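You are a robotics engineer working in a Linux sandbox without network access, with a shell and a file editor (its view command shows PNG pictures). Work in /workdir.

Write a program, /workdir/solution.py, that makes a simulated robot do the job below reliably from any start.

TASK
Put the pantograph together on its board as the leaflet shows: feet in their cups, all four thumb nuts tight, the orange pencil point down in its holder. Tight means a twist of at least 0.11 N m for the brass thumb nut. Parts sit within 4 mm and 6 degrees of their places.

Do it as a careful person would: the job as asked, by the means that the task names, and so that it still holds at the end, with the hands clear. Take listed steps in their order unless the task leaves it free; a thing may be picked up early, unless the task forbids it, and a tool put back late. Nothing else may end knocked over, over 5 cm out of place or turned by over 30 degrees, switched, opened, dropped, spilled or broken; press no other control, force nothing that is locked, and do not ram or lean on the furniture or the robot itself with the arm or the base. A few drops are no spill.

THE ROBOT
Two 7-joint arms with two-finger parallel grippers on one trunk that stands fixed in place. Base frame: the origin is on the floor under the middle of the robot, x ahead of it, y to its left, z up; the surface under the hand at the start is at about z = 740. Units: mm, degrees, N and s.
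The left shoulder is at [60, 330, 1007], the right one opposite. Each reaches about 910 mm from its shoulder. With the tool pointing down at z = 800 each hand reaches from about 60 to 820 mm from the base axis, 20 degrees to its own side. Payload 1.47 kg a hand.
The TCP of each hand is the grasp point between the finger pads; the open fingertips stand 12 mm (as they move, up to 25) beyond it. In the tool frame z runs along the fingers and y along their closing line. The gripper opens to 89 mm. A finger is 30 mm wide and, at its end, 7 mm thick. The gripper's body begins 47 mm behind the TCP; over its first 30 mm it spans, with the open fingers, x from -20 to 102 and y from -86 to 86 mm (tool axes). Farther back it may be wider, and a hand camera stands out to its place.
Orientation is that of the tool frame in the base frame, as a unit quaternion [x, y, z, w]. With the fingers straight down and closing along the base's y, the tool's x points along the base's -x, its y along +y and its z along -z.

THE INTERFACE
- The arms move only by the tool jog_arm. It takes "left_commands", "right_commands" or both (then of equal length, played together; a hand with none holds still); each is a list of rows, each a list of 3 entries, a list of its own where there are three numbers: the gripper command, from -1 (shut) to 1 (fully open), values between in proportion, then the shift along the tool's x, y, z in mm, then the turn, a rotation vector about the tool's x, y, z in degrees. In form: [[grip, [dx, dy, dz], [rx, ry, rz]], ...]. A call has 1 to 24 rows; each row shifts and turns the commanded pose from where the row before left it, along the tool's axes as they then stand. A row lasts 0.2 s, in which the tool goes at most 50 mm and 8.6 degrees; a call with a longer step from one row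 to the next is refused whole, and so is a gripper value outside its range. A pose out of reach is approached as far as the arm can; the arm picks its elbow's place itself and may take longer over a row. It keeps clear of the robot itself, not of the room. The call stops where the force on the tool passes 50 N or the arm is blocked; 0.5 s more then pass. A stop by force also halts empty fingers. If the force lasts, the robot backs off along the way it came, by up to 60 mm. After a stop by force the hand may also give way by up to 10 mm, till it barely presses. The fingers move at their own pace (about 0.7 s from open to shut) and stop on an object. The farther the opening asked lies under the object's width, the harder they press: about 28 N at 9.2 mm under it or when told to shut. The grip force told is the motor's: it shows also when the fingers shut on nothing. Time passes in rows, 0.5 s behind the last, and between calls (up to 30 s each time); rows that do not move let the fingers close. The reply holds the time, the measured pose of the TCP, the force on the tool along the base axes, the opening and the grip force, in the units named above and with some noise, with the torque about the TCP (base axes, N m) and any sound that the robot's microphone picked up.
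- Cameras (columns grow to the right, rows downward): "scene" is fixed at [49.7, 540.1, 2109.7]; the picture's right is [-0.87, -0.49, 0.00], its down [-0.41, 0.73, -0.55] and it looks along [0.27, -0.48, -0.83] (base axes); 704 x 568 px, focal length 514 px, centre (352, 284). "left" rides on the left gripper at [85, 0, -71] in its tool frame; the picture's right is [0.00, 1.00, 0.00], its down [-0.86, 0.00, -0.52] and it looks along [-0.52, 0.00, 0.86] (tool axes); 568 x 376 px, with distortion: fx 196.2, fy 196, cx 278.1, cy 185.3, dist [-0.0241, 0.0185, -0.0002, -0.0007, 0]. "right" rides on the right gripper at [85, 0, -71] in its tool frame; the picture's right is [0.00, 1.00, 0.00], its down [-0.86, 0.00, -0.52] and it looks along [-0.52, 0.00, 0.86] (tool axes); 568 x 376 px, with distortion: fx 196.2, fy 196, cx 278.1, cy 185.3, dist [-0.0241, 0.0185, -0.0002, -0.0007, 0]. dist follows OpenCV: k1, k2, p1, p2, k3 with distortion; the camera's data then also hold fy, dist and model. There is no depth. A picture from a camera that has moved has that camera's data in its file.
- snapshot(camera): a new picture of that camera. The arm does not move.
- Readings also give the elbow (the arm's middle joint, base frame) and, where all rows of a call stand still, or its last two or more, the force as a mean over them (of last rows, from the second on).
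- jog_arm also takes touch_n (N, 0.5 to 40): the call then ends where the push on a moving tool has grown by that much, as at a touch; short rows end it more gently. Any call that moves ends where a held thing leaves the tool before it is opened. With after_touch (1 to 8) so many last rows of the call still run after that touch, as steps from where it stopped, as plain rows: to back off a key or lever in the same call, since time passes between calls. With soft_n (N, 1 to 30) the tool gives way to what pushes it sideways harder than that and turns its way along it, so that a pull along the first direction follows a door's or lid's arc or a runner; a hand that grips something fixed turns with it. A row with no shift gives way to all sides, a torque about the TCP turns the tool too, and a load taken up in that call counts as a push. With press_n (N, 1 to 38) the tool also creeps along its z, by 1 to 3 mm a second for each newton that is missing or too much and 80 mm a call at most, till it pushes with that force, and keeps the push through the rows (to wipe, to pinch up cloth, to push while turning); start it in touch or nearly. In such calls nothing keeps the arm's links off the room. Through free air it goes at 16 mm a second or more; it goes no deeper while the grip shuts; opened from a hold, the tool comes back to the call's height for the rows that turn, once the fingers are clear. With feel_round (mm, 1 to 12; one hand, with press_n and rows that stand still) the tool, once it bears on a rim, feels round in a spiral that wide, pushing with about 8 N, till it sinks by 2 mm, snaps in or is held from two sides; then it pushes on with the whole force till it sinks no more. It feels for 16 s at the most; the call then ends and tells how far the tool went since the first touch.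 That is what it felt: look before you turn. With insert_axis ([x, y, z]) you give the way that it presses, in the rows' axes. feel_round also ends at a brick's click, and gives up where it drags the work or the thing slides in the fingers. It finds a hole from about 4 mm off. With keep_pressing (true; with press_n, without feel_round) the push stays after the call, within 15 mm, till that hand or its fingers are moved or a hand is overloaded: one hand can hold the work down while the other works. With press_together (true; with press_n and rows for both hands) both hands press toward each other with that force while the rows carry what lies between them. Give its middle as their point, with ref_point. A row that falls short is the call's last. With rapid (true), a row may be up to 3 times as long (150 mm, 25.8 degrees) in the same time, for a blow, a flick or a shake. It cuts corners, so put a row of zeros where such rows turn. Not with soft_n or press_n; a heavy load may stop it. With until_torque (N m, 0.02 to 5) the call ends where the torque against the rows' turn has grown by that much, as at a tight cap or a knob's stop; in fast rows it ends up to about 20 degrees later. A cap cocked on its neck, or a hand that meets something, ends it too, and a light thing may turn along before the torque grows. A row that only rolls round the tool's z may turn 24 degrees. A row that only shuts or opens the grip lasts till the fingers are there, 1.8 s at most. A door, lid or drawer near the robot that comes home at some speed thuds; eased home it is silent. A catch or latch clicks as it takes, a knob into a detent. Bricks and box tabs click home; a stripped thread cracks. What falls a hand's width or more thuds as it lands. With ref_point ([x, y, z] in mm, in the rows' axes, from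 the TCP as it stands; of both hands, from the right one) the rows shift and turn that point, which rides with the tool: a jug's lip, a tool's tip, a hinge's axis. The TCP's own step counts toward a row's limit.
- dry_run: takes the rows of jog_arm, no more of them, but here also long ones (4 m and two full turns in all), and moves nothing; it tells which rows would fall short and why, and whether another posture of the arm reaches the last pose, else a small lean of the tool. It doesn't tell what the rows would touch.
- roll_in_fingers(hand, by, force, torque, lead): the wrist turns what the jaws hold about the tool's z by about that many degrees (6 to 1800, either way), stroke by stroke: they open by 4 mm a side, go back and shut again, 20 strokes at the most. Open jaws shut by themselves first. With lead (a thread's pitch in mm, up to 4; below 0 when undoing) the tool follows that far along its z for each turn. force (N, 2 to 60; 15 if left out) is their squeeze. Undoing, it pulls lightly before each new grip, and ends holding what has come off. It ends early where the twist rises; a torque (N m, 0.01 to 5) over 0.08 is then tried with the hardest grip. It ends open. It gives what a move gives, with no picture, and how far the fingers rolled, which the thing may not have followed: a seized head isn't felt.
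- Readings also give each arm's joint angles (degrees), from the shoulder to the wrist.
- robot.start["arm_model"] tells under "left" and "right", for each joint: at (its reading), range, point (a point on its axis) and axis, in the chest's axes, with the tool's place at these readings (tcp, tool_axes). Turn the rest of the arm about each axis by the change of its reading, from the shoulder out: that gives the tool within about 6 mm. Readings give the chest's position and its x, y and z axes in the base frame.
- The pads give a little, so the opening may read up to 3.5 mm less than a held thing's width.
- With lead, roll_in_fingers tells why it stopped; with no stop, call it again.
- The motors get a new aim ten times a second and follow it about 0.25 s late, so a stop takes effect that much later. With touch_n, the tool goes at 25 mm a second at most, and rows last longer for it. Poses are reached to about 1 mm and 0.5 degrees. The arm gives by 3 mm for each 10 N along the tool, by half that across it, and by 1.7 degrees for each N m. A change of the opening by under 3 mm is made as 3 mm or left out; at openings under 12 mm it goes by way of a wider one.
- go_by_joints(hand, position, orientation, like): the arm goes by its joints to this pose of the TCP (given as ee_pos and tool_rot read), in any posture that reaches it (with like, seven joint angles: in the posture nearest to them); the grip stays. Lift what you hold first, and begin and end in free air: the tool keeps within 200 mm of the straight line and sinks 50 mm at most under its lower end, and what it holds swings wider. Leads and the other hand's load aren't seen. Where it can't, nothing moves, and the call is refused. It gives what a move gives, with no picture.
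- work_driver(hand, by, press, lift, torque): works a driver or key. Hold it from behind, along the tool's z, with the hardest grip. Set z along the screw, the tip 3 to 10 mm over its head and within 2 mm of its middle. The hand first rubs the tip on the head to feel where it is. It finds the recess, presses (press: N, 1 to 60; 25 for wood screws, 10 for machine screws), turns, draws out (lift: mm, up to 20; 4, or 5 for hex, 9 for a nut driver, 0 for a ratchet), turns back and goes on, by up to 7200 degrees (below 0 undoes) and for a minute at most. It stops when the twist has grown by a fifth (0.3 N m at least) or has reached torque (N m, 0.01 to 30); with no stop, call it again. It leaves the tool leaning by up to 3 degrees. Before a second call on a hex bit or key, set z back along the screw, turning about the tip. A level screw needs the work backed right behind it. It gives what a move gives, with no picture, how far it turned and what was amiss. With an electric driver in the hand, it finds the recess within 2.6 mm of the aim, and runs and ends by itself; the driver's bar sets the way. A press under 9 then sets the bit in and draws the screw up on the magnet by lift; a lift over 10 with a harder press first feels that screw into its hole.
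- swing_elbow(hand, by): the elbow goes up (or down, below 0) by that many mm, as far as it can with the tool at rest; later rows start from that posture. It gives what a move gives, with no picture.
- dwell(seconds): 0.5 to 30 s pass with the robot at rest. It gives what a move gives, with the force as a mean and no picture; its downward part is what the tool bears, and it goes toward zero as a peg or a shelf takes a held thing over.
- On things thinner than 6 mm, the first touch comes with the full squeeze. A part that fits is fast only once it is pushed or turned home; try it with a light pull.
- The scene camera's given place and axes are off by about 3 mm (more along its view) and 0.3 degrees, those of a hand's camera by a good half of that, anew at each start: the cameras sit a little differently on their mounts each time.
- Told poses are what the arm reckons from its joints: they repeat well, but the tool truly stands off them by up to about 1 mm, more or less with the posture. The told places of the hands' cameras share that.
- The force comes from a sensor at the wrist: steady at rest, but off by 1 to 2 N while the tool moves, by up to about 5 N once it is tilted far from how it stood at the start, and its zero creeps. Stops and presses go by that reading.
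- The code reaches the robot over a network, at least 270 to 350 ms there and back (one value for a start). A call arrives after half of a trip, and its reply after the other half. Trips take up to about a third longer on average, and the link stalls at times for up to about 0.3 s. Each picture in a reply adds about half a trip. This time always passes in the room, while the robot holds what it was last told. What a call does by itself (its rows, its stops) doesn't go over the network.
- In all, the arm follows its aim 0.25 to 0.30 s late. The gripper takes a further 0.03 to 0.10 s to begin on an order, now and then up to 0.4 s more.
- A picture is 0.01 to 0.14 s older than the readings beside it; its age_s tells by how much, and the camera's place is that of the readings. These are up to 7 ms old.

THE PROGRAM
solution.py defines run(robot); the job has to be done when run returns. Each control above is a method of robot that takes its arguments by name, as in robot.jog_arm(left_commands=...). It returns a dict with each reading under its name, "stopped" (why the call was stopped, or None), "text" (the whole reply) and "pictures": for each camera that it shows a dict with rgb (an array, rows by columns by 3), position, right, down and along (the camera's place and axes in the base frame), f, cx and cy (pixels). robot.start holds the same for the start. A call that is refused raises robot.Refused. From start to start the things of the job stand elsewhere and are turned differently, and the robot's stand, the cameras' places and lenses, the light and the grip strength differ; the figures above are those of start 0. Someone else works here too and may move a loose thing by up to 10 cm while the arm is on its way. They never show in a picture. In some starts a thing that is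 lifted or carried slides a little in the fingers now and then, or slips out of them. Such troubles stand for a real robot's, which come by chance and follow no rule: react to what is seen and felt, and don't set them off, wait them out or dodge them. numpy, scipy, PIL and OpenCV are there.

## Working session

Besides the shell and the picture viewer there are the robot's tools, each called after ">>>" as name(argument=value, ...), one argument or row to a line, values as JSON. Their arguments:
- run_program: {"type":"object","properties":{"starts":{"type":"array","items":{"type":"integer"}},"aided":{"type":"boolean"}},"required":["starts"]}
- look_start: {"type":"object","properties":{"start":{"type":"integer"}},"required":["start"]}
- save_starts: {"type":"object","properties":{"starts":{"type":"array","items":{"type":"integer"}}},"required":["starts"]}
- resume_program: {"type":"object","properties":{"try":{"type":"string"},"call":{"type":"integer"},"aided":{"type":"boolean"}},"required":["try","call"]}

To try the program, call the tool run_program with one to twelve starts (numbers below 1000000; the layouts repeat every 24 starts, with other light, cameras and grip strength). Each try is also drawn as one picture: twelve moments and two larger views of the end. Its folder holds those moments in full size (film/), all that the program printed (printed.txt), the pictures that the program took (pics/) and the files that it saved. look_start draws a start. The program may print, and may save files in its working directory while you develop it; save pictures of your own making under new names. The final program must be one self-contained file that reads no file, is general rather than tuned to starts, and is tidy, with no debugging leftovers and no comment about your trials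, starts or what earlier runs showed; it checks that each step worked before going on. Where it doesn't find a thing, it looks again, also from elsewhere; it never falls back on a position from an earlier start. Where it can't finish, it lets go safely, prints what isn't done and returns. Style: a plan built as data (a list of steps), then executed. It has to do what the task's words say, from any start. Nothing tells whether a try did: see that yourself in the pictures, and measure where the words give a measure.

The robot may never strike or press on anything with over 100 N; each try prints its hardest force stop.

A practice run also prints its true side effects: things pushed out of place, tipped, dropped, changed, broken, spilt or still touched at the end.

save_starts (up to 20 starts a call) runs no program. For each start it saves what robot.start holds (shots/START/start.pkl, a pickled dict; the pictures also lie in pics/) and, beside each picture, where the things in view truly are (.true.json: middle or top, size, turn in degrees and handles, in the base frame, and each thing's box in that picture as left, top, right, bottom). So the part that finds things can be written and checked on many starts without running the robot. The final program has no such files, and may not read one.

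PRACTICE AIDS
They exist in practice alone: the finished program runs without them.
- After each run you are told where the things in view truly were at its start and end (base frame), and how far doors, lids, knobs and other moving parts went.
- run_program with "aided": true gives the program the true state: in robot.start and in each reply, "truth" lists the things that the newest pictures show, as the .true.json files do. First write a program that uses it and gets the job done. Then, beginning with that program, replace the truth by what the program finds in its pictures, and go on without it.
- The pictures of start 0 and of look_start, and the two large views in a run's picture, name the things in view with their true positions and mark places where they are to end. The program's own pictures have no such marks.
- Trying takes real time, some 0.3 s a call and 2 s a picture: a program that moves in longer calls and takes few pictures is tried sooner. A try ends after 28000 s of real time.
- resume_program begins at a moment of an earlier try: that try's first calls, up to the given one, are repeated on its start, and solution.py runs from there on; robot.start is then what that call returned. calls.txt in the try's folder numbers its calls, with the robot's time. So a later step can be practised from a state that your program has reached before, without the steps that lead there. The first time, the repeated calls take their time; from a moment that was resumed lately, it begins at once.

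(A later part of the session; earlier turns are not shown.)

```bash
cd /workdir && cat src/10_base.py src/15_shapes.py src/20_view.py
```

```text
"""Assembles a pantograph on its board with two arms and their hand cameras."""
import collections
import copy
import functools
import itertools
import math

import cv2
import numpy as np
from scipy.spatial.transform import Rotation

UP = np.array([0.0, 0.0, 1.0])
TABLE = 740.0
CHEST = np.array([0.0, 0.0, 1007.0])
SHOULDER = {"left": CHEST + [60.0, 330.0, 0.0], "right": CHEST + [60.0, -330.0, 0.0]}
MIDDLE = np.array([640.0, 0.0, TABLE])
CAMERA_IN_TOOL = np.array([85.0, 0.0, -71.0])
CAMERA_TILT = 31.15
EASY_REACH = 622.0
FULL_REACH = 638.0
SAFE_HEIGHT = 940.0
SIDE_LIMIT = 565.0


class Trouble(Exception):
    """A step did not work out."""


# ---------------------------------------------------------------- poses

def unit(v):
    v = np.asarray(v, float)
    return v / np.linalg.norm(v, axis=-1, keepdims=True)


def wrap(angle):
    return (angle + 180.0) % 360.0 - 180.0


def bearing(v):
    return math.degrees(math.atan2(v[1], v[0]))


def heading(angle):
    return np.array([math.cos(math.radians(angle)), math.sin(math.radians(angle)), 0.0])


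def turn(vector):
    return Rotation.from_rotvec(np.asarray(vector, float), degrees=True).as_matrix()


def turn_of(matrix):
    return Rotation.from_matrix(matrix).as_rotvec(degrees=True)


def attitude(azimuth, lean=0.0, roll=0.0):
    """Tool axes with the camera toward `azimuth` and the fingers leaning that way from straight down."""
    return Rotation.from_euler("ZYX", [azimuth, -lean, roll + 180.0], degrees=True).as_matrix()


def angles_of(matrix):
    azimuth, pitch, roll = Rotation.from_matrix(matrix).as_euler("ZYX", degrees=True)
    return np.array([azimuth, -pitch, wrap(roll - 180.0)])


class Pose:
    """A rigid placement, or an array of them; `a @ b` chains two and `a(points)` maps points."""

    def __init__(self, p=(0.0, 0.0, 0.0), R=None):
        self.p = np.array(p, float)
        self.R = np.eye(3) if R is None else np.array(R, float)

    def __call__(self, points):
        return np.asarray(points, float) @ self.R.swapaxes(-1, -2) + (self.p if self.p.ndim == 1 else self.p[..., None, :])

    def __matmul__(self, other):
        return Pose((self.R @ other.p[..., None])[..., 0] + self.p, self.R @ other.R)

    def __getitem__(self, index):
        return Pose(self.p[index], self.R[index])

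    def inverse(self):
        back = self.R.swapaxes(-1, -2)
        return Pose(-(back @ self.p[..., None])[..., 0], back)

    def shifted(self, shift):
        return Pose(self.p + shift, self.R)

    def raised(self, height):
        return self.shifted(UP * height)

    def turned(self, vector, about):
        Q = turn(vector)
        return Pose(about + Q @ (self.p - about), Q @ self.R)

    @property
    def yaw(self):
        return bearing(self.R[:, 0])

    @property
    def tilt(self):
        return math.degrees(math.acos(np.clip(self.R[2, 2], -1.0, 1.0)))


def stack(poses):
    return Pose([pose.p for pose in poses], [pose.R for pose in poses])


def spun(vector):
    return Pose(R=turn(vector))


def flat(x, y, z, yaw=0.0):
    return Pose((x, y, z), turn(UP * yaw))


def bent(pose, hinges, angles):
    """The pose as carried along by turns of an arm's joints; `hinges` holds a point and an axis for each."""
    for (point, axis), angle in reversed(list(zip(hinges, angles))):
        pose = pose.turned(axis * angle, point)
    return pose


def dot(a, b):
    return np.sum(a * b, -1)


def posture(side, tool):
    """Shoulder-to-wrist distance and the three wrist angles of tool poses, with the elbow up."""
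    axis = tool.R[..., 2]
    flange = tool.p - 247.0 * axis - SHOULDER[side]
    forearm = unit(flange)
    for _ in range(6):
        offset = unit(forearm - dot(forearm, axis)[..., None] * axis + 1e-6)
        wrist = flange - 76.0 * offset
        span = np.linalg.norm(wrist, axis=-1)
        corner = np.arccos(np.clip((351.2 ** 2 + span ** 2 - 297.7 ** 2) / (702.4 * span), -1.0, 1.0))
        slope = (np.arcsin(wrist[..., 2] / span) - corner - math.radians(12.75))[..., None]
        level = unit(wrist * [1.0, 1.0, 0.0])
        forearm = level * np.cos(slope) + UP * np.sin(slope)
    under = level * np.sin(slope) - UP * np.cos(slope)
    twist = np.degrees(np.arctan2(dot(axis, np.cross(forearm, under)), dot(axis, under)))
    bend = np.degrees(np.arccos(np.clip(dot(forearm, axis), -1.0, 1.0)))
    spin = np.degrees(np.arctan2(-dot(offset, tool.R[..., 1]), dot(offset, tool.R[..., 0])))
    return span, twist, bend, spin


def sideways(tool):
    """How far out to the side the wrist stands, where a wall may be."""
    return abs(tool.p[..., 1] - 247.0 * tool.R[..., 1, 2])


def strain(side, tool):
    """0 for an easy tool pose, growing toward the arm's limits, infinite beyond them."""
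    span, twist, bend, spin = posture(side, tool)
    possible = (260.0 < span) & (span < FULL_REACH) & (abs(twist) < 85.0) & (15.0 < bend) & (bend < 150.0) & (abs(spin) < 155.0)
    excess = np.maximum(0.0, [(span - 600.0) / 15.0, (25.0 - bend) / 6.0, (abs(spin) - 110.0) / 30.0, (abs(twist) - 45.0) / 20.0,
                              (sideways(tool) - 510.0) / 25.0])
    return np.where(possible & (sideways(tool) < SIDE_LIMIT), np.sum(excess ** 2, 0), np.inf)


def eased(side, tool, limit=EASY_REACH, least_bend=15.0):
    """The pose, drawn in or set more upright as far as the arm needs to keep clear of its limits."""
    inward = unit((SHOULDER[side] - tool.p) * [1.0, 1.0, 0.0])
    for _ in range(100):
        span, twist, bend, _ = posture(side, tool)
        if bend < least_bend or abs(twist) > 85.0:
            tool = Pose(tool.p, attitude(*(angles_of(tool.R) * [1.0, 0.95, 0.95])))
        elif span > limit or sideways(tool) > SIDE_LIMIT:
            tool = tool.shifted(inward * 4.0)
        else:
            break
    return tool


# ---------------------------------------------------------------- shapes

def ring(radius, z, x=0.0, count=32):
    angle = np.arange(count) * 2 * np.pi / count
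    return np.stack([x + radius * np.cos(angle), radius * np.sin(angle), np.full(count, float(z))], 1)


def lathe(*profile, x=0.0):
    return np.vstack([ring(radius, z, x) for radius, z in profile])


def box(xs, ys, zs):
    return np.array([[x, y, z] for x in xs for y in ys for z in zs], float)


def skin(spans, spacing):
    """Points all over the faces of a box."""
    points = box(*(np.linspace(low, high, math.ceil((high - low) / spacing) + 1) for low, high in spans))
    return points[np.any(np.isclose(points, np.min(spans, 1)) | np.isclose(points, np.max(spans, 1)), 1)]


def slab(half):
    """A bar's body: 20 wide, 6 thick, with rounded corners and bevelled edges."""
    corner = ring(1.0, 0.0)
    middles = np.sign(corner + [1e-6, 1e-6, 0.0]) * [half - 8.5, 1.5, 0.0]
    return np.vstack([middles + corner * r + UP * z for r, z in ((7.7, -3), (8.5, -2.2), (8.5, 2.2), (7.7, 3))])


class Piece:
    """A convex piece of a thing, or a round hole in it, and the tone that sets it off in a picture."""

    def __init__(self, points, tone, hole=False):
        self.points, self.tone, self.hole = np.asarray(points, float), tone, hole
        self.low, self.high = self.points[:, 2].min(), self.points[:, 2].max()


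def stud(x):
    return Piece(lathe((2.9, 3), (2.9, 20.2), (2.2, 21), x=x), "other")


def foot(x):
    return Piece(lathe((6.5, -3), (10, -13), (10, -16), (9, -17), x=x), "black")


def bore(x, radius=3.5, top=3.0):
    return Piece(ring(radius, top, x), "other", hole=True)


def cup(x, y, inner, outer):
    at = np.array([x, y, 0.0])
    return [Piece(lathe((outer, 0), (outer, 3)) + at, "black"),
            Piece(lathe((inner, 3), (inner, 0)) + at, "white", hole=True)]


class Kind:
    """What a thing looks like: pieces to fit it by, and further ones that only take up room."""

    def __init__(self, name, fitted, others=(), half=0.0):
        self.name, self.fitted, self.half, self.tone = name, list(fitted), half, fitted[0].tone
        self.solids = [piece for piece in self.fitted + list(others) if not piece.hole]
        self.corners = np.vstack([piece.points for piece in self.solids])
        self.points = np.vstack([skin(np.stack([piece.points.min(0), piece.points.max(0)], 1), 12.0) for piece in self.solids])
        body = fitted[0].points
        size = np.ptp(body, axis=0)
        reach = (size.max() / 2.0 - 5.0) // 15.0 * 15.0
        self.spine = (body.min(0) + size / 2.0) + np.arange(-reach, reach + 1.0, 15.0)[:, None] * np.eye(3)[size.argmax()]


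PIVOT = np.array([-165.0, -62.0, 0.0])
RISING, FALLING = 110.0 * heading(48.0), 110.0 * heading(-48.0)
RED_JOINT, APEX = PIVOT + RISING, PIVOT + 2 * RISING
TRACER, BLUE_JOINT = RED_JOINT + FALLING, APEX + FALLING
BOARD_TOP, TRAY_TOP = TABLE + 12.0, TABLE + 9.0

RED = Kind("red bar", [Piece(slab(122), "red"), bore(-110), stud(0), stud(110), foot(0), foot(110)], half=122)
GREEN = Kind("green bar", [Piece(slab(67), "green"), stud(-55), stud(55), foot(55)],
             [Piece(lathe((4, -3), (4, -17), x=-55), "other")], 67)
BLUE = Kind("blue bar", [Piece(slab(122), "blue"), bore(-110), bore(0), Piece(lathe((9, 3), (9, 17), x=110), "black"),
                         Piece(lathe((9, -3), (9, -23), x=110), "black")], half=122)
YELLOW = Kind("yellow bar", [Piece(slab(67), "yellow"), bore(-55), bore(55)], half=67)
NUT = Kind("thumb nut", [Piece(lathe((11.5, 6), (12, 5.5), (12, -5.5), (11.5, -6)), "brass"),
                         Piece(lathe((7, -6), (7, -10)), "brass"), bore(0, 3.3, 6), bore(0, 3.3, -10)])
POINT = Kind("pencil's point", [Piece(lathe((5, 16), (0.5, 0)), "other")])
PENCIL = Kind("pencil", [Piece(lathe((5, 105), (5, 16)), "reddish")], POINT.solids)
HOLDER = Kind("pencil holder", [Piece(lathe((9, 0), (9, 40)), "black")])
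SHEET = Kind("board's plate", [Piece(box((-190, 190), (-125, 125), (-12, 0)), "white")])
BOARD = Kind("board", cup(*TRACER[:2], 4.6, 8.2) + cup(*APEX[:2], 10.6, 14.2) + cup(*BLUE_JOINT[:2], 10.6, 14.2)
             + [Piece(lathe((12, 0), (12, 14)) + PIVOT, "black"), Piece(lathe((3, 14), (3, 28), (2, 29)) + PIVOT, "black")],
             [SHEET.fitted[0]])
PLANK = Piece(box((-140, 140), (-90, 90), (-9, 0)), "wood")
SOCKET = Kind("pencil stand", [Piece(lathe((12, 0), (12, 42)) + [10, 60, 0], "wood")])
STAND_TRAY = Kind("side board", [PLANK], SOCKET.solids)
RACK_TRAY = Kind("side board", [PLANK],
                 [Piece(box((x - 5, x + 5), (y - 17, y + 17), (0, 21)), "wood") for x, y in ((-72, 60), (72, 60), (-38, 0), (38, 0))]
                 + [Piece(lathe((3, 0), (3, 7)) + [x, -60, 0], "other") for x in (-90, -30, 30, 90)])


class Thing:
    """A thing of the job and where it was last seen."""

    def __init__(self, kind, pose=None):
        self.kind, self.pose = kind, pose


def finger_tip(opening):
    """How far the fingertips stand beyond the TCP at this opening."""
    return float(np.interp(opening, [0, 10, 24, 32, 50, 70, 89], [24.5, 25, 25.1, 24.7, 22.9, 19, 12.3]))


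def finger_boxes(opening):
    """Pad, backing and knuckle of the finger on the tool's +y side, each as its x, y and z spans."""
    y, tip = opening / 2.0, finger_tip(opening)
    return [((-15, 15), (y, y + 7), (tip - 40, tip)),
            ((-10, 10), (y + 7, y + 14), (tip - 40, tip - 10)),
            ((-15, 15), (y, y + 18), (-47, tip - 38))]


def hand_boxes(opening):
    """The whole hand as boxes in the tool frame: first the six of the fingers, then the rest."""
    y, tip = opening / 2.0, finger_tip(opening)
    one_side = finger_boxes(opening) + [((-9, 9), (y, min(y + 51, 89)), (-90, tip - 54))]
    return [(xs, (sign * ys[0], sign * ys[1])[::sign], zs) for xs, ys, zs in one_side for sign in (1, -1)] + [
        ((-24, 24), (-53, 53), (-80, -45)), ((-38, 38), (-53, 53), (-150, -80)), ((-45, 45), (-45, 57), (-290, -150)),
        ((-55, -20), (-18, 18), (-120, -78)), ((70, 113), (-22, 22), (-102, -62)), ((38, 88), (-10, 10), (-128, -88))]


@functools.lru_cache(None)
def hand_points(opening):
    """Points on the fingers, and points on the rest of the hand."""
    boxes = hand_boxes(opening)
    return np.vstack([skin(spans, 6.0) for spans in boxes[:6]]), np.vstack([skin(spans, 15.0) for spans in boxes[6:]])


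def inside(points, boxes, margin):
    """For each set of points, whether any of them lies in one of the boxes."""
    hit = np.zeros(points.shape[:-2], bool)
    for spans in np.array(boxes, float):
        hit |= np.all((points > spans[:, 0] - margin) & (points < spans[:, 1] + margin), -1).any(-1)
    return hit


# ---------------------------------------------------------------- pictures

def ramp(value, low, high):
    return np.clip((value - low) / (high - low), 0.0, 1.0).astype(np.float32)


def tone_map(rgb, tone):
    """For each pixel, how much it looks like that material, from 0 to 1."""
    r, g, b = np.moveaxis(cv2.GaussianBlur(rgb, (0, 0), 0.7), -1, 0)
    if tone == "red":
        return ramp((r - g - abs(g - b)) / (r + 15), 0.05, 0.55)
    if tone == "green":
        return ramp((g - np.maximum(r, b)) / (g + 15), 0.05, 0.35)
    if tone == "blue":
        return ramp((b - np.maximum(r, g)) / (b + 15), 0.2, 0.42)
    if tone in ("brass", "yellow"):
        gold = ramp((g - b - 2 * np.maximum(0, g - 1.1 * r) - 2 * np.maximum(0, 0.55 * r - g)) / (g + 12), 0.28, 0.55)
        return gold if tone == "brass" else gold * ramp((g - b) / (r + 3), 0.55, 0.7)
    if tone == "reddish":
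        return ramp((r - g) / (r + 5), 0.25, 0.45)
    if tone == "orange":
        return ramp((r - g) / (r + 5), 0.35, 0.52) * ramp((g - b) / (r + 5), 0.08, 0.2)
    if tone == "wood":
        return ramp((r - b) / (r + 15), 0.08, 0.22)
    brightest = np.maximum(np.maximum(r, g), b)
    around = cv2.blur(cv2.dilate(brightest, np.ones((25, 25), np.uint8)), (25, 25))
    dark = 1.0 - ramp(brightest / (around + 1.0), 0.22, 0.55)
    if tone == "black":
        return dark
    colour = (brightest - np.minimum(np.minimum(r, g), b)) / (brightest + 15)
    return (1.0 - dark) * (1.0 - ramp(colour, 0.1, 0.2))


def within(hull, pixels):
    sides = np.roll(hull, -1, 0) - hull
    cross = sides[:, 0] * (pixels[:, 1:] - hull[:, 1]) - sides[:, 1] * (pixels[:, :1] - hull[:, 0])
    return np.all(cross >= 0, 1) | np.all(cross <= 0, 1)


class View:
    """One picture of a hand camera, with the place it was taken from."""

    def __init__(self, picture, arm):
        rgb = np.asarray(picture["rgb"], np.float32)
        grey = np.median(rgb[-18:-3, 230:330].reshape(-1, 3), 0) + 1.0
        self.rgb = rgb * (grey[1] / grey)
        axes = arm.told.R.T @ np.array([picture["right"], picture["down"], picture["along"]], float).T
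        self.pose = arm.tool @ Pose(CAMERA_IN_TOOL, Rotation.from_matrix(axes).as_matrix()) @ arm.mount
        self.focal = np.array([picture["f"], picture.get("fy", picture["f"])], float)
        self.centre = np.array([picture["cx"], picture["cy"]], float)
        self.dist = np.array(picture.get("dist", np.zeros(5)), float)
        self.tool, self.hinges, self.tones = arm.tool, arm.hinges, {}
        self.free = np.zeros(rgb.shape[:2], np.float32)
        self.free[3:-3, 3:-3] = 1.0
        y, tip = arm.opening / 2.0, finger_tip(arm.opening)
        link = np.vstack([box((-15, 15), (y, y + 18), (tip - 42,)), box((-15, 15), (y, y + 58), (-52,))])
        for corners in [box(*spans) for spans in finger_boxes(arm.opening)] + [link]:
            self.cover(arm.tool(corners))
            self.cover(arm.tool(corners * [1, -1, 1]))
        self.cover(arm.tool(box((-20, 20), (-62, 62), (-44, -68))))

    def normalised(self, points, pose=None):
        pose = pose or self.pose
        q = (np.asarray(points, float) - pose.p) @ pose.R
        return q[..., :2] / np.maximum(q[..., 2:], 1.0)

    def project(self, points, pose=None):
        n = self.normalised(points, pose)
        x, y = n[..., 0], n[..., 1]
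        k1, k2, p1, p2, k3 = self.dist
        r2 = np.minimum(x * x + y * y, 3.6)
        gain = 1.0 + r2 * (k1 + r2 * (k2 + r2 * k3))
        near = np.clip(n, -2.0, 2.0)
        across = 2 * near[..., 0] * near[..., 1]
        u = x * gain + p1 * across + p2 * (r2 + 2 * near[..., 0] ** 2)
        v = y * gain + p2 * across + p1 * (r2 + 2 * near[..., 1] ** 2)
        return np.clip(np.stack([u, v], -1) * self.focal + self.centre, -9000.0, 9000.0)

    def sample(self, pixels, image):
        pixels = np.asarray(pixels, np.float32)
        return cv2.remap(image, pixels[..., 0], pixels[..., 1], cv2.INTER_LINEAR)

    def at(self, points, image):
        return self.sample(self.project(points)[None], image)[0]

    def tone(self, name):
        if name not in self.tones:
            self.tones[name] = tone_map(self.rgb, name)
        return self.tones[name]

    def paint(self, image, points, value, margin=0):
        hull = cv2.convexHull(np.round(self.project(points)).astype(np.int32))
        cv2.fillConvexPoly(image, hull, value)
        if margin:
            cv2.polylines(image, [hull], True, value, 2 * margin)

    def cover(self, points, margin=3):
        """Leaves out the part of the picture that these points span."""
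        self.paint(self.free, points, 0.0, margin)

    def without(self, things):
        """The picture with these things left out."""
        view = copy.copy(self)
        view.free = self.free.copy()
        for thing in things:
            for piece in thing.kind.solids if thing.pose else ():
                view.cover(thing.pose(piece.points), 2)
        return view

    def from_tool(self):
        """The picture as placed in the tool's frame."""
        view = copy.copy(self)
        view.pose = self.tool.inverse() @ self.pose
        return view

    def silhouette(self, points):
        """Points all round the outline of a convex piece."""
        order = cv2.convexHull(self.normalised(points).astype(np.float32) * 200, returnPoints=False)[:, 0]
        corners = points[np.append(order, order[0])]
        way = np.append(0.0, np.cumsum(np.linalg.norm(np.diff(self.project(corners), axis=0), axis=1)))
        count = int(np.clip(way[-1] / 2.0, 16, 300))
        marks = np.arange(count) * way[-1] / count
        return np.stack([np.interp(marks, way, corners[:, k]) for k in range(3)], 1)

    def outlines(self, kind, pose):
        """For each piece, the visible points of its outline, their pixels and their outward directions."""
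        eye = pose.inverse()(self.pose.p)
        hulls = [(other, cv2.convexHull(self.project(pose(other.points)).astype(np.float32))[:, 0]) for other in kind.solids]
        for piece in kind.fitted:
            if piece.hole:
                points = piece.points[:32]
                middle = points.mean(0)
                if np.sign(middle[2]) * unit(eye - middle)[2] < 0.4:
                    continue
                wall_seen = np.sum((points - middle) * (eye - points), 1) < 0
                points = pose(np.where(wall_seen[:, None], piece.points[-32:], points))
            else:
                points = self.silhouette(pose(piece.points))
            pixels = self.project(points)
            normals = unit(np.roll(pixels, -1, 0) - np.roll(pixels, 1, 0) + 1e-9)[:, ::-1] * [1.0, -1.0]
            normals *= np.sign(np.sum(normals * (pixels - pixels.mean(0))))
            seen = self.sample(pixels[None], self.free)[0] > 0.99
            if piece.tone == "brass" and abs(unit(eye)[2]) > 0.89:      # seen this flat, its wall mirrors the ground
                seen &= abs(pose.inverse()(points)[:, 2] - (piece.high if eye[2] > 0 else piece.low)) < 1.2
            for other, hull in hulls if seen.sum() >= 4 else ():
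                in_front = (eye[2] > piece.high <= other.low + 0.01) or (eye[2] < piece.low >= other.high - 0.01)
                if other is not piece and (in_front or other.tone == piece.tone and not piece.hole):
                    seen &= ~within(hull, pixels + 1.5 * normals)
            if seen.sum() >= 4:
                yield piece, points[seen], pixels[seen], normals[seen]

    def edges(self, piece, ground, pixels, normals, reach):
        """Where along the normals the picture shows a piece's edge, in pixels, and how clearly."""
        steps = np.arange(-reach - 3.0, reach + 3.01, 0.5)
        lines = pixels[:, None] + steps[None, :, None] * normals[:, None]
        colour = self.sample(lines, self.rgb)
        if piece.tone == "other":
            usual = self.sample(lines[:, -4:], self.tone(ground)) > 0.5
            usual = np.median(colour[:, -4:][usual] if usual.any() else colour[:, -1], 0)
            tone = ramp(np.linalg.norm(colour - usual, axis=-1) / (np.linalg.norm(usual) + 15), 0.12, 0.45)
        else:
            tone = self.sample(lines, self.tone(piece.tone))
        fall = (tone[:, 3:-9] - tone[:, 9:-3]) * self.sample(lines, self.free)[:, 9:-3]
        best = np.argmax(fall * (1.0 - 0.3 * (steps[6:-6] / reach) ** 2), 1)
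        rows = np.arange(len(best))
        mix = np.array([[1.0, 0.5, 0.2], [-1.0, 0.5, 0.2], [0.0, -1.0, 0.2]], np.float32)
        offset = steps[6:-6][best]
        for _ in range(2):
            across = offset[:, None] + np.arange(-2.5, 2.51, 0.5)
            window = self.sample(pixels[:, None] + across[..., None] * normals[:, None], self.rgb) @ mix
            outside = window[:, -2:].mean(1)
            contrast = window[:, :2].mean(1) - outside
            share = np.einsum("nsc,nc->ns", window - outside[:, None], contrast) / (np.sum(contrast ** 2, 1)[:, None] + 1.0)
            offset = offset + np.clip(0.5 * np.clip(share[:, 1:-1], 0.0, 1.0).sum(1) - 2.25, -0.8, 0.8)
        return pixels + normals * offset[:, None], np.clip(fall[rows, best], 0.0, 1.0)


def nudged(pose, change):
    return pose @ Pose(change[:3], turn(change[3:6]))


def fit(kind, pose, views, slack, reaches=(6, 4, 2, 1.5), gauge=()):
    """Lays a model's outlines on the pictures; gives the pose and the share of them that is borne out.

    `slack` is how far each of the six freedoms may be expected to be off, in the thing's own axes. With `gauge`, the same
    for the camera on its mount and for the zeros of the arm's joints, those are fitted too and given as a third result.
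    """
    slack = np.concatenate([slack, [0.25], gauge]).astype(float)
    free = np.flatnonzero(slack > 1e-3)
    change, support = np.zeros(len(slack)), 0.0
    cameras = [view.pose for view in views]

    def gauged(view, camera, change):
        return bent(nudged(camera, change[7:13]), view.hinges, change[13:]) if gauge else camera

    for reach in reaches:
        now = nudged(pose, change)
        found = []
        for view, camera in zip(views, cameras):
            parts = [(now.inverse()(points), normals, *view.edges(piece, kind.tone, pixels, normals, reach),
                      np.full(len(points), float(not piece.hole and piece.tone != "other")))
                     for piece, points, pixels, normals in view.outlines(kind, now)]
            if parts:
                found.append((view, camera, *map(np.concatenate, zip(*parts))))
        if not found:
            break
        strength = np.concatenate([item[5] for item in found])
        weight = np.where(strength > 0.25, strength, 0.0)

        def misses(change):
            placed = nudged(pose, change)
            return np.concatenate([dot(view.project(placed(points), gauged(view, camera, change)) - goal, normals) + swells * change[6]
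                                   for view, camera, points, normals, goal, _, swells in found])

        miss = misses(change)
        slope = np.stack([(misses(change + step * 0.02) - miss) / 0.02 for step in np.eye(len(slack))[free]], 1)
        step = np.zeros(len(free))
        for scale in np.geomspace(reach, max(0.5, reach / 4.0), 5):
            trust = weight / (1.0 + ((miss + slope @ step) / scale) ** 2) ** 2
            prior = 1.0 / slack[free] ** 2
            step = -np.linalg.solve(slope.T * trust @ slope + np.diag(prior), slope.T * trust @ miss + prior * change[free])
        change[free] += step
        support = float(np.mean(np.minimum(1.0, 1.5 * weight) * np.exp(-(misses(change) / 1.2) ** 2)))
        support *= min(1.0, len(weight) / 24.0)
        for view, camera in zip(views, cameras):
            view.pose = gauged(view, camera, change)
    return (nudged(pose, change), support, change[7:]) if gauge else (nudged(pose, change), support)
```

```bash
cd /workdir && cat src/30_find.py src/35_plan.py
```

```text
# ---------------------------------------------------------------- finding things

CELL = 3.0
FIELD = np.stack(np.meshgrid(np.arange(430.0, 1030.0, CELL), np.arange(-640.0, 680.0, CELL)), -1)
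PATCH = np.stack(np.meshgrid(np.arange(-40.0, 41.0), np.arange(-40.0, 41.0), [0.0]), -1)[:, :, 0]


def disc(size):
    return cv2.getStructuringElement(cv2.MORPH_ELLIPSE, (size, size))


def seen_from_above(view, image, z):
    """A picture's values laid out on the level plane at that height, and where they are known."""
    pixels = view.project(np.dstack([FIELD, np.full(FIELD.shape[:2], z)]))
    free = view.sample(pixels, view.free)
    return view.sample(pixels, image) * free, free


def best_rectangles(evidence, length, width, rim, step):
    """For each yaw, the place where a rectangle of that size stands out most; best first."""
    half = int(math.hypot(length, width) / 2 / CELL + rim / CELL) + 1
    offsets = np.stack(np.meshgrid(*[np.arange(-half, half + 1) * CELL] * 2), -1)
    found = []
    for yaw in np.arange(0.0, 180.0, step):
        along, across = abs(offsets @ heading(yaw)[:2]), abs(offsets @ heading(yaw + 90)[:2])
        inside = (along < length / 2) & (across < width / 2)
        around = (along < length / 2 + rim) & (across < width / 2 + rim) & ~inside
        kernel = (inside / inside.sum() - 0.7 * around / around.sum()).astype(np.float32)
        _, score, _, (col, row) = cv2.minMaxLoc(cv2.filter2D(evidence, -1, kernel, borderType=cv2.BORDER_CONSTANT))
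        found.append((score, FIELD[row, col], yaw))
    return sorted(found, key=lambda item: -item[0])


def merged(views, tone, z):
    layers = [seen_from_above(view, view.tone(tone), z) for view in views]
    return sum(layer[0] for layer in layers) / np.maximum(sum(layer[1] for layer in layers), 0.5)


def likeness(views, points, tone):
    """How much the pictures show that tone at these points, where they show them."""
    free = np.array([view.at(points, view.free) for view in views])
    values = np.array([view.at(points, view.tone(tone)) for view in views])
    return float((free * values).sum() / (free.sum() + 0.2 * len(points)))


def find_board(kind, views):
    white = merged(views, "white", BOARD_TOP)
    _, (x, y), yaw = best_rectangles(white, 380.0, 250.0, 12.0, 2.0)[0]
    tries = []
    for way in (yaw, yaw + 180.0):
        pose, _ = fit(SHEET, flat(x, y, BOARD_TOP, way), views, (9, 9, 0, 0, 0, 3), (8, 4, 2))
        tries.append(fit(kind, pose, views, (3, 3, 0, 0, 0, 1), (4, 2, 1.5)))
    pose, support = max(tries, key=lambda item: item[1])
    return pose if support > 0.3 else None


def find_trays(views, board):
    """The wooden side boards left and right of the board."""
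    wood = merged(views, "wood", TRAY_TOP) * (FIELD[..., 0] > 500.0)
    trays = []
    for kind, sign in ((STAND_TRAY, 1.0), (RACK_TRAY, -1.0)):
        _, (x, y), yaw = best_rectangles(wood * (sign * (FIELD[..., 1] - board.p[1]) > 0), 280.0, 180.0, 12.0, 2.0)[0]
        guesses = [flat(x, y, TRAY_TOP, wrap(2 * yaw) / 2) @ Pose([shift, 0, 0]) for shift in (0, -12, 12, -24, 24)]
        trays.append(Thing(kind, best_fit(kind, guesses, views, (6, 6, 0, 0, 0, 2))[0]))
    return trays


def find_backdrop(views, board):
    """Heights over the field: the table, a little less past its edges, and the leaflet leaning back behind the board."""
    local = abs(board.inverse()(np.dstack([FIELD, np.zeros(FIELD.shape[:2])])))
    outside = np.maximum(local[..., 0] - 190.0, local[..., 1] - 125.0)
    colour = np.dstack([sum(seen_from_above(view, view.rgb[..., k].copy(), TABLE)[0] for view in views) for k in range(3)])
    hue = colour / (colour.sum(-1, keepdims=True) + 1.0)
    usual = np.median(hue[(outside > 6.0) & (outside < 30.0)], 0)
    table = cv2.morphologyEx((np.linalg.norm(hue - usual, axis=-1) < 0.035).astype(np.uint8), cv2.MORPH_OPEN, disc(7))
    cv2.fillConvexPoly(table, cv2.convexHull(cv2.findNonZero(table | (outside < 0.0))), 1)
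    paper = (merged(views, "white", TABLE) > 0.5) & (outside > 15.0) & (FIELD[..., 0] > board.p[0] + 100.0)
    behind = np.cumsum(np.maximum.accumulate(cv2.morphologyEx(paper.astype(np.uint8), cv2.MORPH_OPEN, disc(5)), 1), 1) * CELL
    return (TABLE - 1.0 + table + np.minimum(3.0 * behind, 270.0)).astype(np.float32)


def on_ray(view, point, z):
    return view.pose.p + (point - view.pose.p) * (z - view.pose.p[2]) / (point[2] - view.pose.p[2])


def dark_parts_shown(kind, pose, views):
    """How dark the pictures are where a bar's feet or pencil holder would show beside its body."""
    total = count = 0.0
    for view in views:
        region = np.zeros_like(view.free)
        for piece in kind.solids:
            if piece.tone == "black":
                view.paint(region, pose(piece.points), 1.0)
        view.paint(region, pose(kind.fitted[0].points), 0.0, 1)
        region *= view.free
        total, count = total + (region * view.tone("black")).sum(), count + region.sum()
    return total / (count + 10.0)


def best_fit(kind, guesses, views, slack, bonus=lambda pose: 0.0):
    """The best of several guesses at a thing's pose, refined, and how well the pictures bear it out."""
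    tries = [(0.0, guess, 0.0) for guess in guesses]
    for keep, reaches in ((len(tries), (6, 4)), (4, (4, 3, 2, 1.5))):
        fits = [fit(kind, pose, views, slack, reaches) for _, pose, _ in tries[:keep]]
        tries = sorted(((support + bonus(pose), pose, support) for pose, support in fits), key=lambda item: -item[0])
    return tries[0][1:]


def showing(views, point, count):
    """The nearest few pictures that show a point."""
    views = [view for view in views if view.at([point], view.free)[0] > 0.5]
    return sorted(views, key=lambda view: np.linalg.norm(view.pose.p - point))[:count]


def find_rod(views, tone, half, width):
    """The pose, x along it, of a long thing of that tone that lies about level."""
    line = np.linspace(-half + 6, half - 6, 24)[:, None] * [1.0, 0.0, 0.0]
    sightings = [(0.15, None)]
    for view in views:
        evidence, _ = seen_from_above(view, view.tone(tone), 765.0)
        if evidence.sum() > width * half / 30.0:
            _, (x, y), yaw = best_rectangles(evidence, 2.0 * half, width, 12.0, 3.0)[0]
            for z in np.arange(TABLE + 4.0, TABLE + 48.0, 4.0):
                pose = Pose(on_ray(view, np.array([x, y, 765.0]), z), turn(UP * yaw))
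                sightings.append((likeness(views, pose(line), tone), pose))
    pose = max(sightings, key=lambda item: item[0])[1]
    if pose is None:
        return None
    shifts = np.arange(-half - 80.0, half + 81.0, 2.0)
    line = pose(shifts[:, None] * [1.0, 0.0, 0.0])
    shown = np.array([view.at(line, view.free) > 0.9 for view in views])
    values = np.where(shown, [view.at(line, view.tone(tone)) for view in views], 0.0)
    evidence = (values.max(0) + values.sum(0) / np.maximum(shown.sum(0), 1) - 0.6) * shown.any(0)
    return pose @ Pose([shifts[np.argmax(np.convolve(evidence, np.ones(round(half) + 1), "same"))], 0.0, 0.0])


def find_bar(kind, views):
    pose = find_rod(views, kind.tone, kind.half, 18.0)
    if pose is None:
        return None
    views = showing(views, pose.p, 4)
    turns = [(0.0, 0.0)] if kind is YELLOW else [(way, roll) for way in (0, 180) for roll in (0, 100, -100, 180)]
    shifts = (0.0, 10.0, 20.0) if kind is BLUE else (0.0,)
    guesses = [pose @ spun(UP * way) @ Pose([shift, 0, 0], turn([roll, 0, 0])) for way, roll in turns for shift in shifts]
    pose, support = best_fit(kind, guesses, views, (8, 6, 6, 4, 5, 4),
                             lambda pose: 0.5 * dark_parts_shown(kind, pose, views) + 0.05 * pose.R[2, 2])
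    return pose if support > 0.3 else None


def point_shown(pose, views):
    """How well the pictures show the pencil's wooden cone and dark lead where this pose has them."""
    lead = max(likeness(views, pose([height * UP]), "black") for height in (0.0, 1.5, 3.0, 4.5))
    wood = likeness(views, pose([8.0 * UP, 11.0 * UP]), "wood")
    return fit(POINT, pose, views, (0.3, 0.3, 2, 0, 0, 0), (2, 1.5))[1] + (lead + wood) / 2.0


def find_pencil(views):
    """The pencil's pose, standing or lying: its point, with z toward the blunt end."""
    standing = np.min([merged(views, "orange", z) for z in (808.0, 824.0, 840.0)], 0)
    _, score, _, (col, row) = cv2.minMaxLoc(cv2.GaussianBlur(standing, (0, 0), 1.0))
    if score > 0.15:
        guess = Pose((*FIELD[row, col], TRAY_TOP))
        pose, support = best_fit(PENCIL, [guess], showing(views, guess(80.0 * UP), 4), (4, 4, 2, 3, 3, 0))
        if support > 0.45:
            return pose
    rod = find_rod(views, "orange", 46.0, 10.0)
    if rod is None:
        return None
    guesses, views = [rod @ spun([0, tilt, 0]) @ Pose(-60.5 * UP) for tilt in (90, 70, 110)], showing(views, rod.p, 4)
    pose, support = best_fit(PENCIL, guesses, views, (15, 15, 3, 12, 12, 0))
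    if support < 0.4:
        return None
    return max(pose, pose @ Pose(121.0 * UP, turn([180, 0, 0])), key=lambda way: point_shown(way, views))


def brass_spots(views, z):
    """Places at that height that look like a thumb nut, each with how clearly."""
    total = weight = 0.0
    for view in views:
        brass, free = seen_from_above(view, view.tone("brass"), z)
        nearness = (1.0 + np.sum((FIELD - view.pose.p[:2]) ** 2, -1) / 200.0 ** 2) ** -2
        total, weight = total + nearness * brass, weight + nearness * free
    brass = (total / (weight + 0.05)).astype(np.float32)
    score = cv2.GaussianBlur(brass, (0, 0), 2.0) - 0.7 * cv2.GaussianBlur(brass, (0, 0), 7.0)
    for _ in range(8):
        _, best, _, (col, row) = cv2.minMaxLoc(score)
        if best > 0.15:
            yield best, np.array([*FIELD[row, col], z])
        cv2.circle(score, (col, row), 6, 0.0, -1)


def find_nut(views, spot):
    """The pose of the nut near a spot, from close pictures; z points away from its collar."""
    rays = []
    for view in views:
        region = np.zeros_like(view.free)
        view.paint(region, spot + lathe((17, -10), (17, 10)), 1.0)
        weight = view.sample(view.project(spot + PATCH), view.tone("brass") * view.free * region)
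        if weight.sum() > 60.0:
            way = unit(spot + np.tensordot(weight, PATCH, 2) / weight.sum() - view.pose.p)
            rays.append((np.eye(3) - np.outer(way, way), view.pose.p))
    if len(rays) < 2:
        return None
    middle = np.linalg.solve(sum(across for across, _ in rays) + 0.02 * np.eye(3),
                             sum(across @ eye for across, eye in rays) + 0.02 * spot)
    turns = [np.zeros(3), heading(0) * 180.0] + [heading(way) * tilt for tilt in (30, 60, 90, 130) for way in range(0, 360, 45)]
    pose, support = best_fit(NUT, [Pose(middle, turn(vector)) for vector in turns], views, (4, 4, 4, 12, 12, 0))
    return pose if support > 0.4 else None


# ---------------------------------------------------------------- choosing grips

class Relief:
    """The heights of everything on the table: as they are, grown sideways by three margins, and shrunk.

    What hangs higher than `ceiling` is left out.
    """

    ORIGIN, STEP = FIELD[0, 0], 1.5

    def __init__(self, things, backdrop, ceiling=np.inf):
        self.top = cv2.resize(backdrop, None, fx=CELL / self.STEP, fy=CELL / self.STEP)
        solids = [thing.pose(piece.points) for thing in things for piece in thing.kind.solids]
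        for points in sorted((points for points in solids if points[:, 2].min() < ceiling), key=lambda points: points[:, 2].max()):
            hull = cv2.convexHull(np.round((points[:, :2] - self.ORIGIN) / self.STEP * 8).astype(np.int32))
            cv2.fillConvexPoly(self.top, hull, float(points[:, 2].max()), shift=3)
        self.tight, self.easy, self.wide = (cv2.dilate(self.top, disc(size)) for size in (3, 9, 21))
        self.firm = cv2.erode(self.top, disc(13))

    def height(self, points, layer):
        cells = np.rint((points[..., :2] - self.ORIGIN) / self.STEP).astype(int)
        return layer[np.clip(cells[..., 1], 0, layer.shape[0] - 1), np.clip(cells[..., 0], 0, layer.shape[1] - 1)]

    def gap(self, poses, points, layer):
        """For each pose, how far the lowest of the points it carries stands above that layer."""
        gaps = [np.zeros(0)]
        for first in range(0, len(poses.p), 200):
            placed = poses[first:first + 200](points)
            gaps.append(np.min(placed[..., 2] - self.height(placed, layer), -1))
        return np.concatenate(gaps)

    def crowding(self, tools, opening):
        """How tight it is for a hand to come down to each of these poses; infinite where it cannot."""
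        cost = np.zeros(len(tools.p))
        fingers, rest = hand_points(round(opening))
        for points, layer, need, price in ((fingers, self.tight, 1.2, np.inf), (rest, self.easy, 4.0, np.inf),
                                           (fingers, self.easy, 1.2, 2.0), (rest, self.wide, 12.0, 1.5)):
            left = np.isfinite(cost)
            cost[left] += np.where(self.gap(tools[left], points, layer) < need, price, 0.0)
        return cost


def awkwardness(side, tools, openings, relief=None, lift=35.0):
    """The cost of working at each of these tool poses; without a relief, that of the reach alone."""
    cost = np.where(tools.R[..., 2, 2] < -0.3, 1.5 * (1.0 + tools.R[..., 2, 2]), np.inf)
    for height, share in ((0.0, 1.0), (lift, 0.3)):
        left = np.isfinite(cost)
        cost[left] += share * strain(side, tools[left].raised(height))
    for opening in np.unique(openings) if relief else ():
        left = np.isfinite(cost) & (openings == opening)
        cost[left] += relief.crowding(tools[left], opening)
    return cost


class Grips:
    """The ways of holding a kind of thing, as tool poses in its frame, and of putting it down for a new grip.

    Each of `ways` holds a tool pose, the width held, a price, and a further price for seating the thing so.
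    `twins` are the turns about its z that leave it looking the same. Each of `rests` holds the turn
    in which it is let go, the turn in which it then comes to lie, and a price. `lift` takes it out of its seat.
    """

    def __init__(self, kind, ways, twins, play, rests, lift=24.0):
        tools, figures = stack([way[0] for way in ways]), np.array([way[1:] for way in ways], float)
        fits = ~inside(tools.inverse()(kind.points), hand_boxes(figures[:, 0].max() + play)[6:], 3.0)
        self.tools, (self.widths, self.prices, self.preferences) = tools[fits], figures[fits].T
        self.family = np.unique(np.round(self.tools.R.reshape(-1, 9), 2) + 0.0, axis=0, return_inverse=True)[1].ravel()
        self.kind, self.openings, self.rests, self.lift = kind, self.widths + play, rests, lift
        self.twins = stack([spun(UP * angle) for angle in twins])

    def costs(self, side, pose, relief, among=slice(None)):
        """For each grip its least cost on the thing lying so, and the tool pose that gives it."""
        tools = (pose @ self.twins)[:, None] @ self.tools[among]
        cost = awkwardness(side, tools, self.openings[among], relief, self.lift + 11.0)
        best = cost.argmin(0), np.arange(cost.shape[1])
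        return cost[best], tools[best]

    def shortlist(self, cost):
        """The cheapest possible grip of each slant."""
        order = np.argsort(cost)[:np.isfinite(cost).sum()]
        return order[np.unique(self.family[order], return_index=True)[1]]

    def lying(self, places, vector):
        """The thing turned so and resting on each of these places."""
        R = turn(vector)
        middle = R @ (self.kind.corners.max(0) + self.kind.corners.min(0)) / 2.0
        return places @ Pose((-middle[0], -middle[1], -(self.kind.corners @ R[2]).min()), R)

    def free_places(self, relief, vector):
        """Level places with room for the thing to lie in that turn, and a price for being near an edge."""
        spots = np.array(list(itertools.product(np.arange(530.0, 860.0, 12.0), np.arange(-420.0, 481.0, 20.0), [0.0])))
        spots[:, 2] = relief.height(spots, relief.top)
        spots = spots[(spots[:, 2] > TABLE - 0.1) & (spots[:, 2] < BOARD_TOP + 0.1)]
        yaws = stack([spun(UP * yaw) for yaw in range(0, 360, 10)])
        places = Pose(np.repeat(spots, len(yaws.p), 0), np.tile(yaws.R, (len(spots), 1, 1)))
        body = self.lying(Pose(), vector)(self.kind.corners)
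        footing = body[body[:, 2] < 1.5] * [1, 1, 0]
        footing = footing[np.unique(np.argmax(footing @ ring(1.0, 0.0, count=8).T, 0))]
        for layer in (relief.firm, relief.easy):
            places = places[np.all(abs(relief.height(places(footing), layer) - places.p[:, 2:]) < 0.5, 1)]
        places = places[relief.gap(places, self.lying(Pose(), vector)(self.kind.points), relief.easy) > -3.0]
        around = ring(26.0, 0.0, count=8)[:, None] + footing
        return places, 2.0 * np.mean(abs(relief.height(places(around.reshape(-1, 3)), relief.top) - places.p[:, 2:]) > 0.5, 1)

    def cheapest(self, costs, poses, relief):
        """For each pose of the thing: the least cost with one of the grips priced in `costs`, its hand and its number."""
        best = np.full(len(poses.p), np.inf), np.full(len(poses.p), "right"), np.zeros(len(poses.p), int)
        for side, cost in costs.items():
            some = self.shortlist(cost)
            if len(some):
                total = cost[some] + awkwardness(side, poses[:, None] @ self.tools[some], self.openings[some], relief)
                better = total.min(1) < best[0]
                for old, new in zip(best, (total.min(1), np.full(len(better), side), some[total.argmin(1)])):
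                    old[better] = new[better]
        return best

    def off_the_ground(self, vector):
        """Which grips keep the fingertips above the ground while the thing lies in that turn."""
        tools = self.lying(Pose(), vector) @ self.tools
        return (tools(box((-15, 15), (0,), (finger_tip(22.0),)))[..., 2].min(1) > 1.3) & (tools.R[:, 2, 2] < -0.3)

    def relay(self, relief, picks, wanted):
        """The best place to put the thing down on the way: cost, hand, grip and the pose to let go in.

        Where no wanted grip can be had from there, one that comes nearer to it from above will do.
        """
        best = (np.inf, None, None, None)
        further = 30.0 + self.prices + np.degrees(np.arccos(np.clip(-self.tools.R[:, 2, 2], -1.0, 1.0))) / 3.0
        for released, settled, price in self.rests:
            puts = {side: np.where(self.off_the_ground(released), cost + self.prices, np.inf) for side, cost in picks.items()}
            takes = {side: np.where(self.off_the_ground(settled), np.minimum(cost, further), np.inf) for side, cost in wanted.items()}
            if price + min(map(np.min, puts.values())) + min(map(np.min, takes.values())) >= best[0]:
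                continue
            places, total = self.free_places(relief, settled)
            edges = total + np.linalg.norm(places.p - MIDDLE, axis=1) / 300.0
            for keep, detail in ((1500, None), (60, relief)):
                chosen = np.argsort(total if detail else edges)[:keep]
                places, edges = places[chosen], edges[chosen]
                first, sides, grips = self.cheapest(puts, self.lying(places, released), detail)
                twins = self.twins[::max(1, len(self.twins.p) // 4)]
                second = np.min([self.cheapest(takes, self.lying(places, settled) @ twins[k], detail)[0] for k in range(len(twins.p))], 0)
                total = price + edges + first + np.minimum(second, 120.0)
            if len(total) and total.min() < best[0]:
                k = total.argmin()
                best = (total[k], str(sides[k]), grips[k], self.lying(places[k], released))
        return best

    def free_place(self, relief, side, number):
        """A pose in which that hand can let go of the thing from that grip, if there is one."""
        only = np.where(np.arange(len(self.prices)) == number, 0.0, np.inf)
        return self.relay(relief, {side: only}, {side: self.prices + 30.0 * (1.0 + self.tools.R[:, 2, 2])})[3]

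    def place_off_board(self, relief):
        """A pose beside the board in which either hand can best lay the thing down."""
        upright = self.rests[0][0]
        places, prices = self.free_places(relief, upright)
        prices += np.linalg.norm(places.p - MIDDLE, axis=1) / 300.0 + 100.0 * (places.p[:, 2] > TRAY_TOP + 0.1)
        chosen = np.argsort(prices)[:200]
        poses = self.lying(places[chosen], upright)
        return poses[np.argmin(prices[chosen] + self.cheapest(dict.fromkeys(SHOULDER, self.prices), poses, relief)[0])]


def best_push(thing, with_it, without_it, in_its_way, whims):
    """A hand, its pose behind a thing and the shift that takes the thing into the open; `whims` prices each way."""
    body, spine, ways = thing.pose(thing.kind.points), thing.pose(thing.kind.spine), ring(1.0, 0.0, count=len(whims))
    middle, ground = spine.mean(0), body[:, 2].min()
    paths = body + 18.0 * ways[:, None]
    around = (spine[:, None] + np.vstack([12.0 * ways, 28.0 * ways])).reshape(-1, 3) + 40.0 * ways[:, None]
    prices = whims + 30.0 * np.mean(in_its_way.height(paths, in_its_way.top) > paths[..., 2] + 2.0, 1)
    prices += np.clip(without_it.height(around, without_it.top) - ground, 0.0, 12.0).mean(1)
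    prices += np.linalg.norm(middle + 40.0 * ways - MIDDLE, axis=1) / 12.0
    ahead = spine + np.arange(15.0, 166.0, 15.0)[:, None, None] * ways[:, None, None]
    stuck = np.maximum.accumulate(np.any(in_its_way.height(ahead, in_its_way.tight) > ground + 2.0, 2), 1)
    clear = np.all(without_it.height(ahead, without_it.wide) < body[:, 2].max(), 2) & ~stuck
    prices += 5.0 * np.sum(np.cumsum(clear, 1) == 0, 1)                         # how far it has to go that way
    hands = stack([pinch(np.zeros(3), attitude(azimuth, lean), -15.0 * np.sign(lean), 0.0)
                   for azimuth in range(0, 360, 20) for lean in (-20, 0, 20, 35, 50)])
    stands = [(behind, 3.0, with_it, behind / 10.0) for behind in (20.0, 26.0, 34.0)]
    stands += [(5.0, body[:, 2].max() - middle[2], without_it, 12.0)]           # no room behind it: hook it from above
    best = (np.inf,)
    for (behind, high, relief, extra), (way, price), point, side in itertools.product(stands, zip(ways, prices), spine, SHOULDER):
        price += extra + abs(np.cross(way, point - middle)[2]) / 30.0
        if price < best[0]:
            starts, shift = hands.shifted(point - behind * way + high * UP), (behind + 22.0) * way
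            costs = price + awkwardness(side, starts, 0.0, relief)
            costs += sum(awkwardness(side, starts.shifted(share * shift), 0.0, without_it) for share in (0.5, 1.0)) / 2.0
            if costs.min() < best[0]:
                best = (costs.min(), side, starts[costs.argmin()], shift)
    if len(best) == 1:
        raise Trouble(f"no hand can get at the {thing.kind.name}")
    return best[1:]


def pinch(point, R, across, deep):
    """The tool pose that has a point that far across its pads and that far behind the fingertips."""
    return Pose(point - R @ [across, 0.0, finger_tip(22.0) - deep], R)


def covered(tool, first, second):
    """The share of a line that lies between the pads."""
    line = tool.inverse()(np.linspace(first, second, 12))
    return np.mean((abs(line[:, 0]) < 14.0) & (line[:, 2] < finger_tip(24.0) - 1.0))


def peg_grips(x, width, top, roll=0.0):
    """Grips with a corner of the pads on a stud or the holder, by which a bar that lies on its side is rolled over."""
    for way, lean, sign, short in itertools.product((90, -90), range(50, 76, 5), (1, -1), (-2.0, 0.0, 1.5, 3.0, 4.5)):
        corner = np.array([x, 0.0, 4.5]) - sign * short * heading(way)
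        tool = pinch(corner, attitude(way, sign * lean), -15.0 * sign, 0.0)
        share = covered(tool, (x, 0, 4), (x, 0, top))
        if share > 0.4:
            yield spun([roll, 0, 0]) @ tool, width, 1.0 + 8.0 * (1.0 - share), np.inf


def bar_grips(kind, best_place, bulges, pegs=(), pitch=0.0):
    ways = [way for peg in pegs for way in peg_grips(*peg)]
    for place, way, lean in itertools.product(np.arange(24.0 - kind.half, kind.half - 23.0, 8.0), (0, 180), range(-20, 56, 5)):
        R, slant = attitude(way, lean), math.radians(abs(lean))
        for roll, width, depth in ((0, 20, 9), (0, 20, 5), (0, 20, 1.5), (180, 20, 9), (180, 20, 2), (90, 6, 6), (-90, 6, 6)):
            length = min(30.0, (depth + 2.0) * 2.0 / max(math.sin(2.0 * slant), 0.01))
            if length > (6.0 if kind is YELLOW else 12.0) and all(abs(place - x) > 30.0 for x in bulges) and (roll == 0 or lean % 10 == 0):
                tip = np.array([place, 0.0, 15.0 * math.sin(slant) - depth])
                price = ((place - best_place) / 55.0) ** 2 + (30.0 - length) / 12.0 + 2.0 * (depth < 3) + ((lean - 15) / 35.0) ** 2
                ways.append((spun([roll, 0, 0]) @ pinch(tip, R, 0.0, 0.0), width, price, 0.0))
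    upright = (0.0, pitch, 0.0)
    rests = [((roll, pitch, 0.0), upright, abs(roll) / 3.0) for roll in (0, 10, -10, 20, -20)]
    rests += [((roll, 0.0, 0.0), (roll, 0.0, 0.0), 10.0) for roll in (90, -90)]
    return Grips(kind, ways, (0, 180) if kind is YELLOW else (0,), 14.0, rests)


def pencil_grips():
    ways = [(pinch(UP * height, attitude(0, lean), 0.0, deep), 10, (lean / 50.0) ** 2 + 1.0 + (92.0 - height) / 30.0 - deep / 12.0, 0.0)
            for height, lean, deep in itertools.product((92, 75, 60), range(-110, 111, 10), (12, 7, 3))]
    ways += [(pinch(UP * height, attitude(0, lean), math.copysign(across, lean), 2.5), 10, 3.0 + (lean / 50.0) ** 2, 0.0)
             for height, lean, across in itertools.product((88, 70), range(-70, 71, 10), (8.0, 12.0))]
    ways += [(pinch(UP * height, attitude(0, sign * lean), sign * np.clip(90.0 - lean, -10.0, 10.0), 2.5), 10, 12.0, np.inf)
             for height, lean, sign in itertools.product((88, 60, 32), range(50, 131, 10), (1, -1))]        # only to move it
    return Grips(PENCIL, ways, range(0, 360, 15), 14.0, [((0, way, 0), (0, way, 0), 0.0) for way in (90, -90)], 48.0)


def nut_grips():
    """For seating, those are preferred in which the camera looks down the nut's axis."""
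    ways = []
    for lean, across, deep in itertools.product(range(-180, 180, 5), (-11, -8, -4, 0, 4, 8, 11), (2, 4.5, 7, 10)):
        tool = pinch(np.zeros(3), attitude(0, lean), across, deep)
        share = covered(tool, -5.5 * UP, 5.5 * UP)
        if share > 0.55:
            ways.append((tool, 24, 5.0 * (1.0 - share) + (across / 12.0) ** 2 + 2.0 / deep, 4.0 * (1.0 - unit(tool(CAMERA_IN_TOOL))[2])))
    rests = [((0, tilt, 0), (0, 0, 0), (tilt / 10.0) ** 2) for tilt in (0, 10, -10, 20, -20)]
    rests += [((0, tilt * 1.1, 0), (0, tilt, 0), 10.0) for tilt in (90, -90)] + [((0, 180, 0), (0, 180, 0), 10.0)]
    return Grips(NUT, ways, range(0, 360, 15), 10.0, rests)


GRIPS = {RED: bar_grips(RED, 0.0, (0, 110), [(0, 5.8, 20)]), GREEN: bar_grips(GREEN, 0.0, (55,), [(55, 5.8, 20)]),
         BLUE: bar_grips(BLUE, -45.0, (110,), [(110, 18, 17), (110, 18, 23, 180)], -4.9),
         YELLOW: bar_grips(YELLOW, 0.0, ()), PENCIL: pencil_grips(), NUT: nut_grips()}
```

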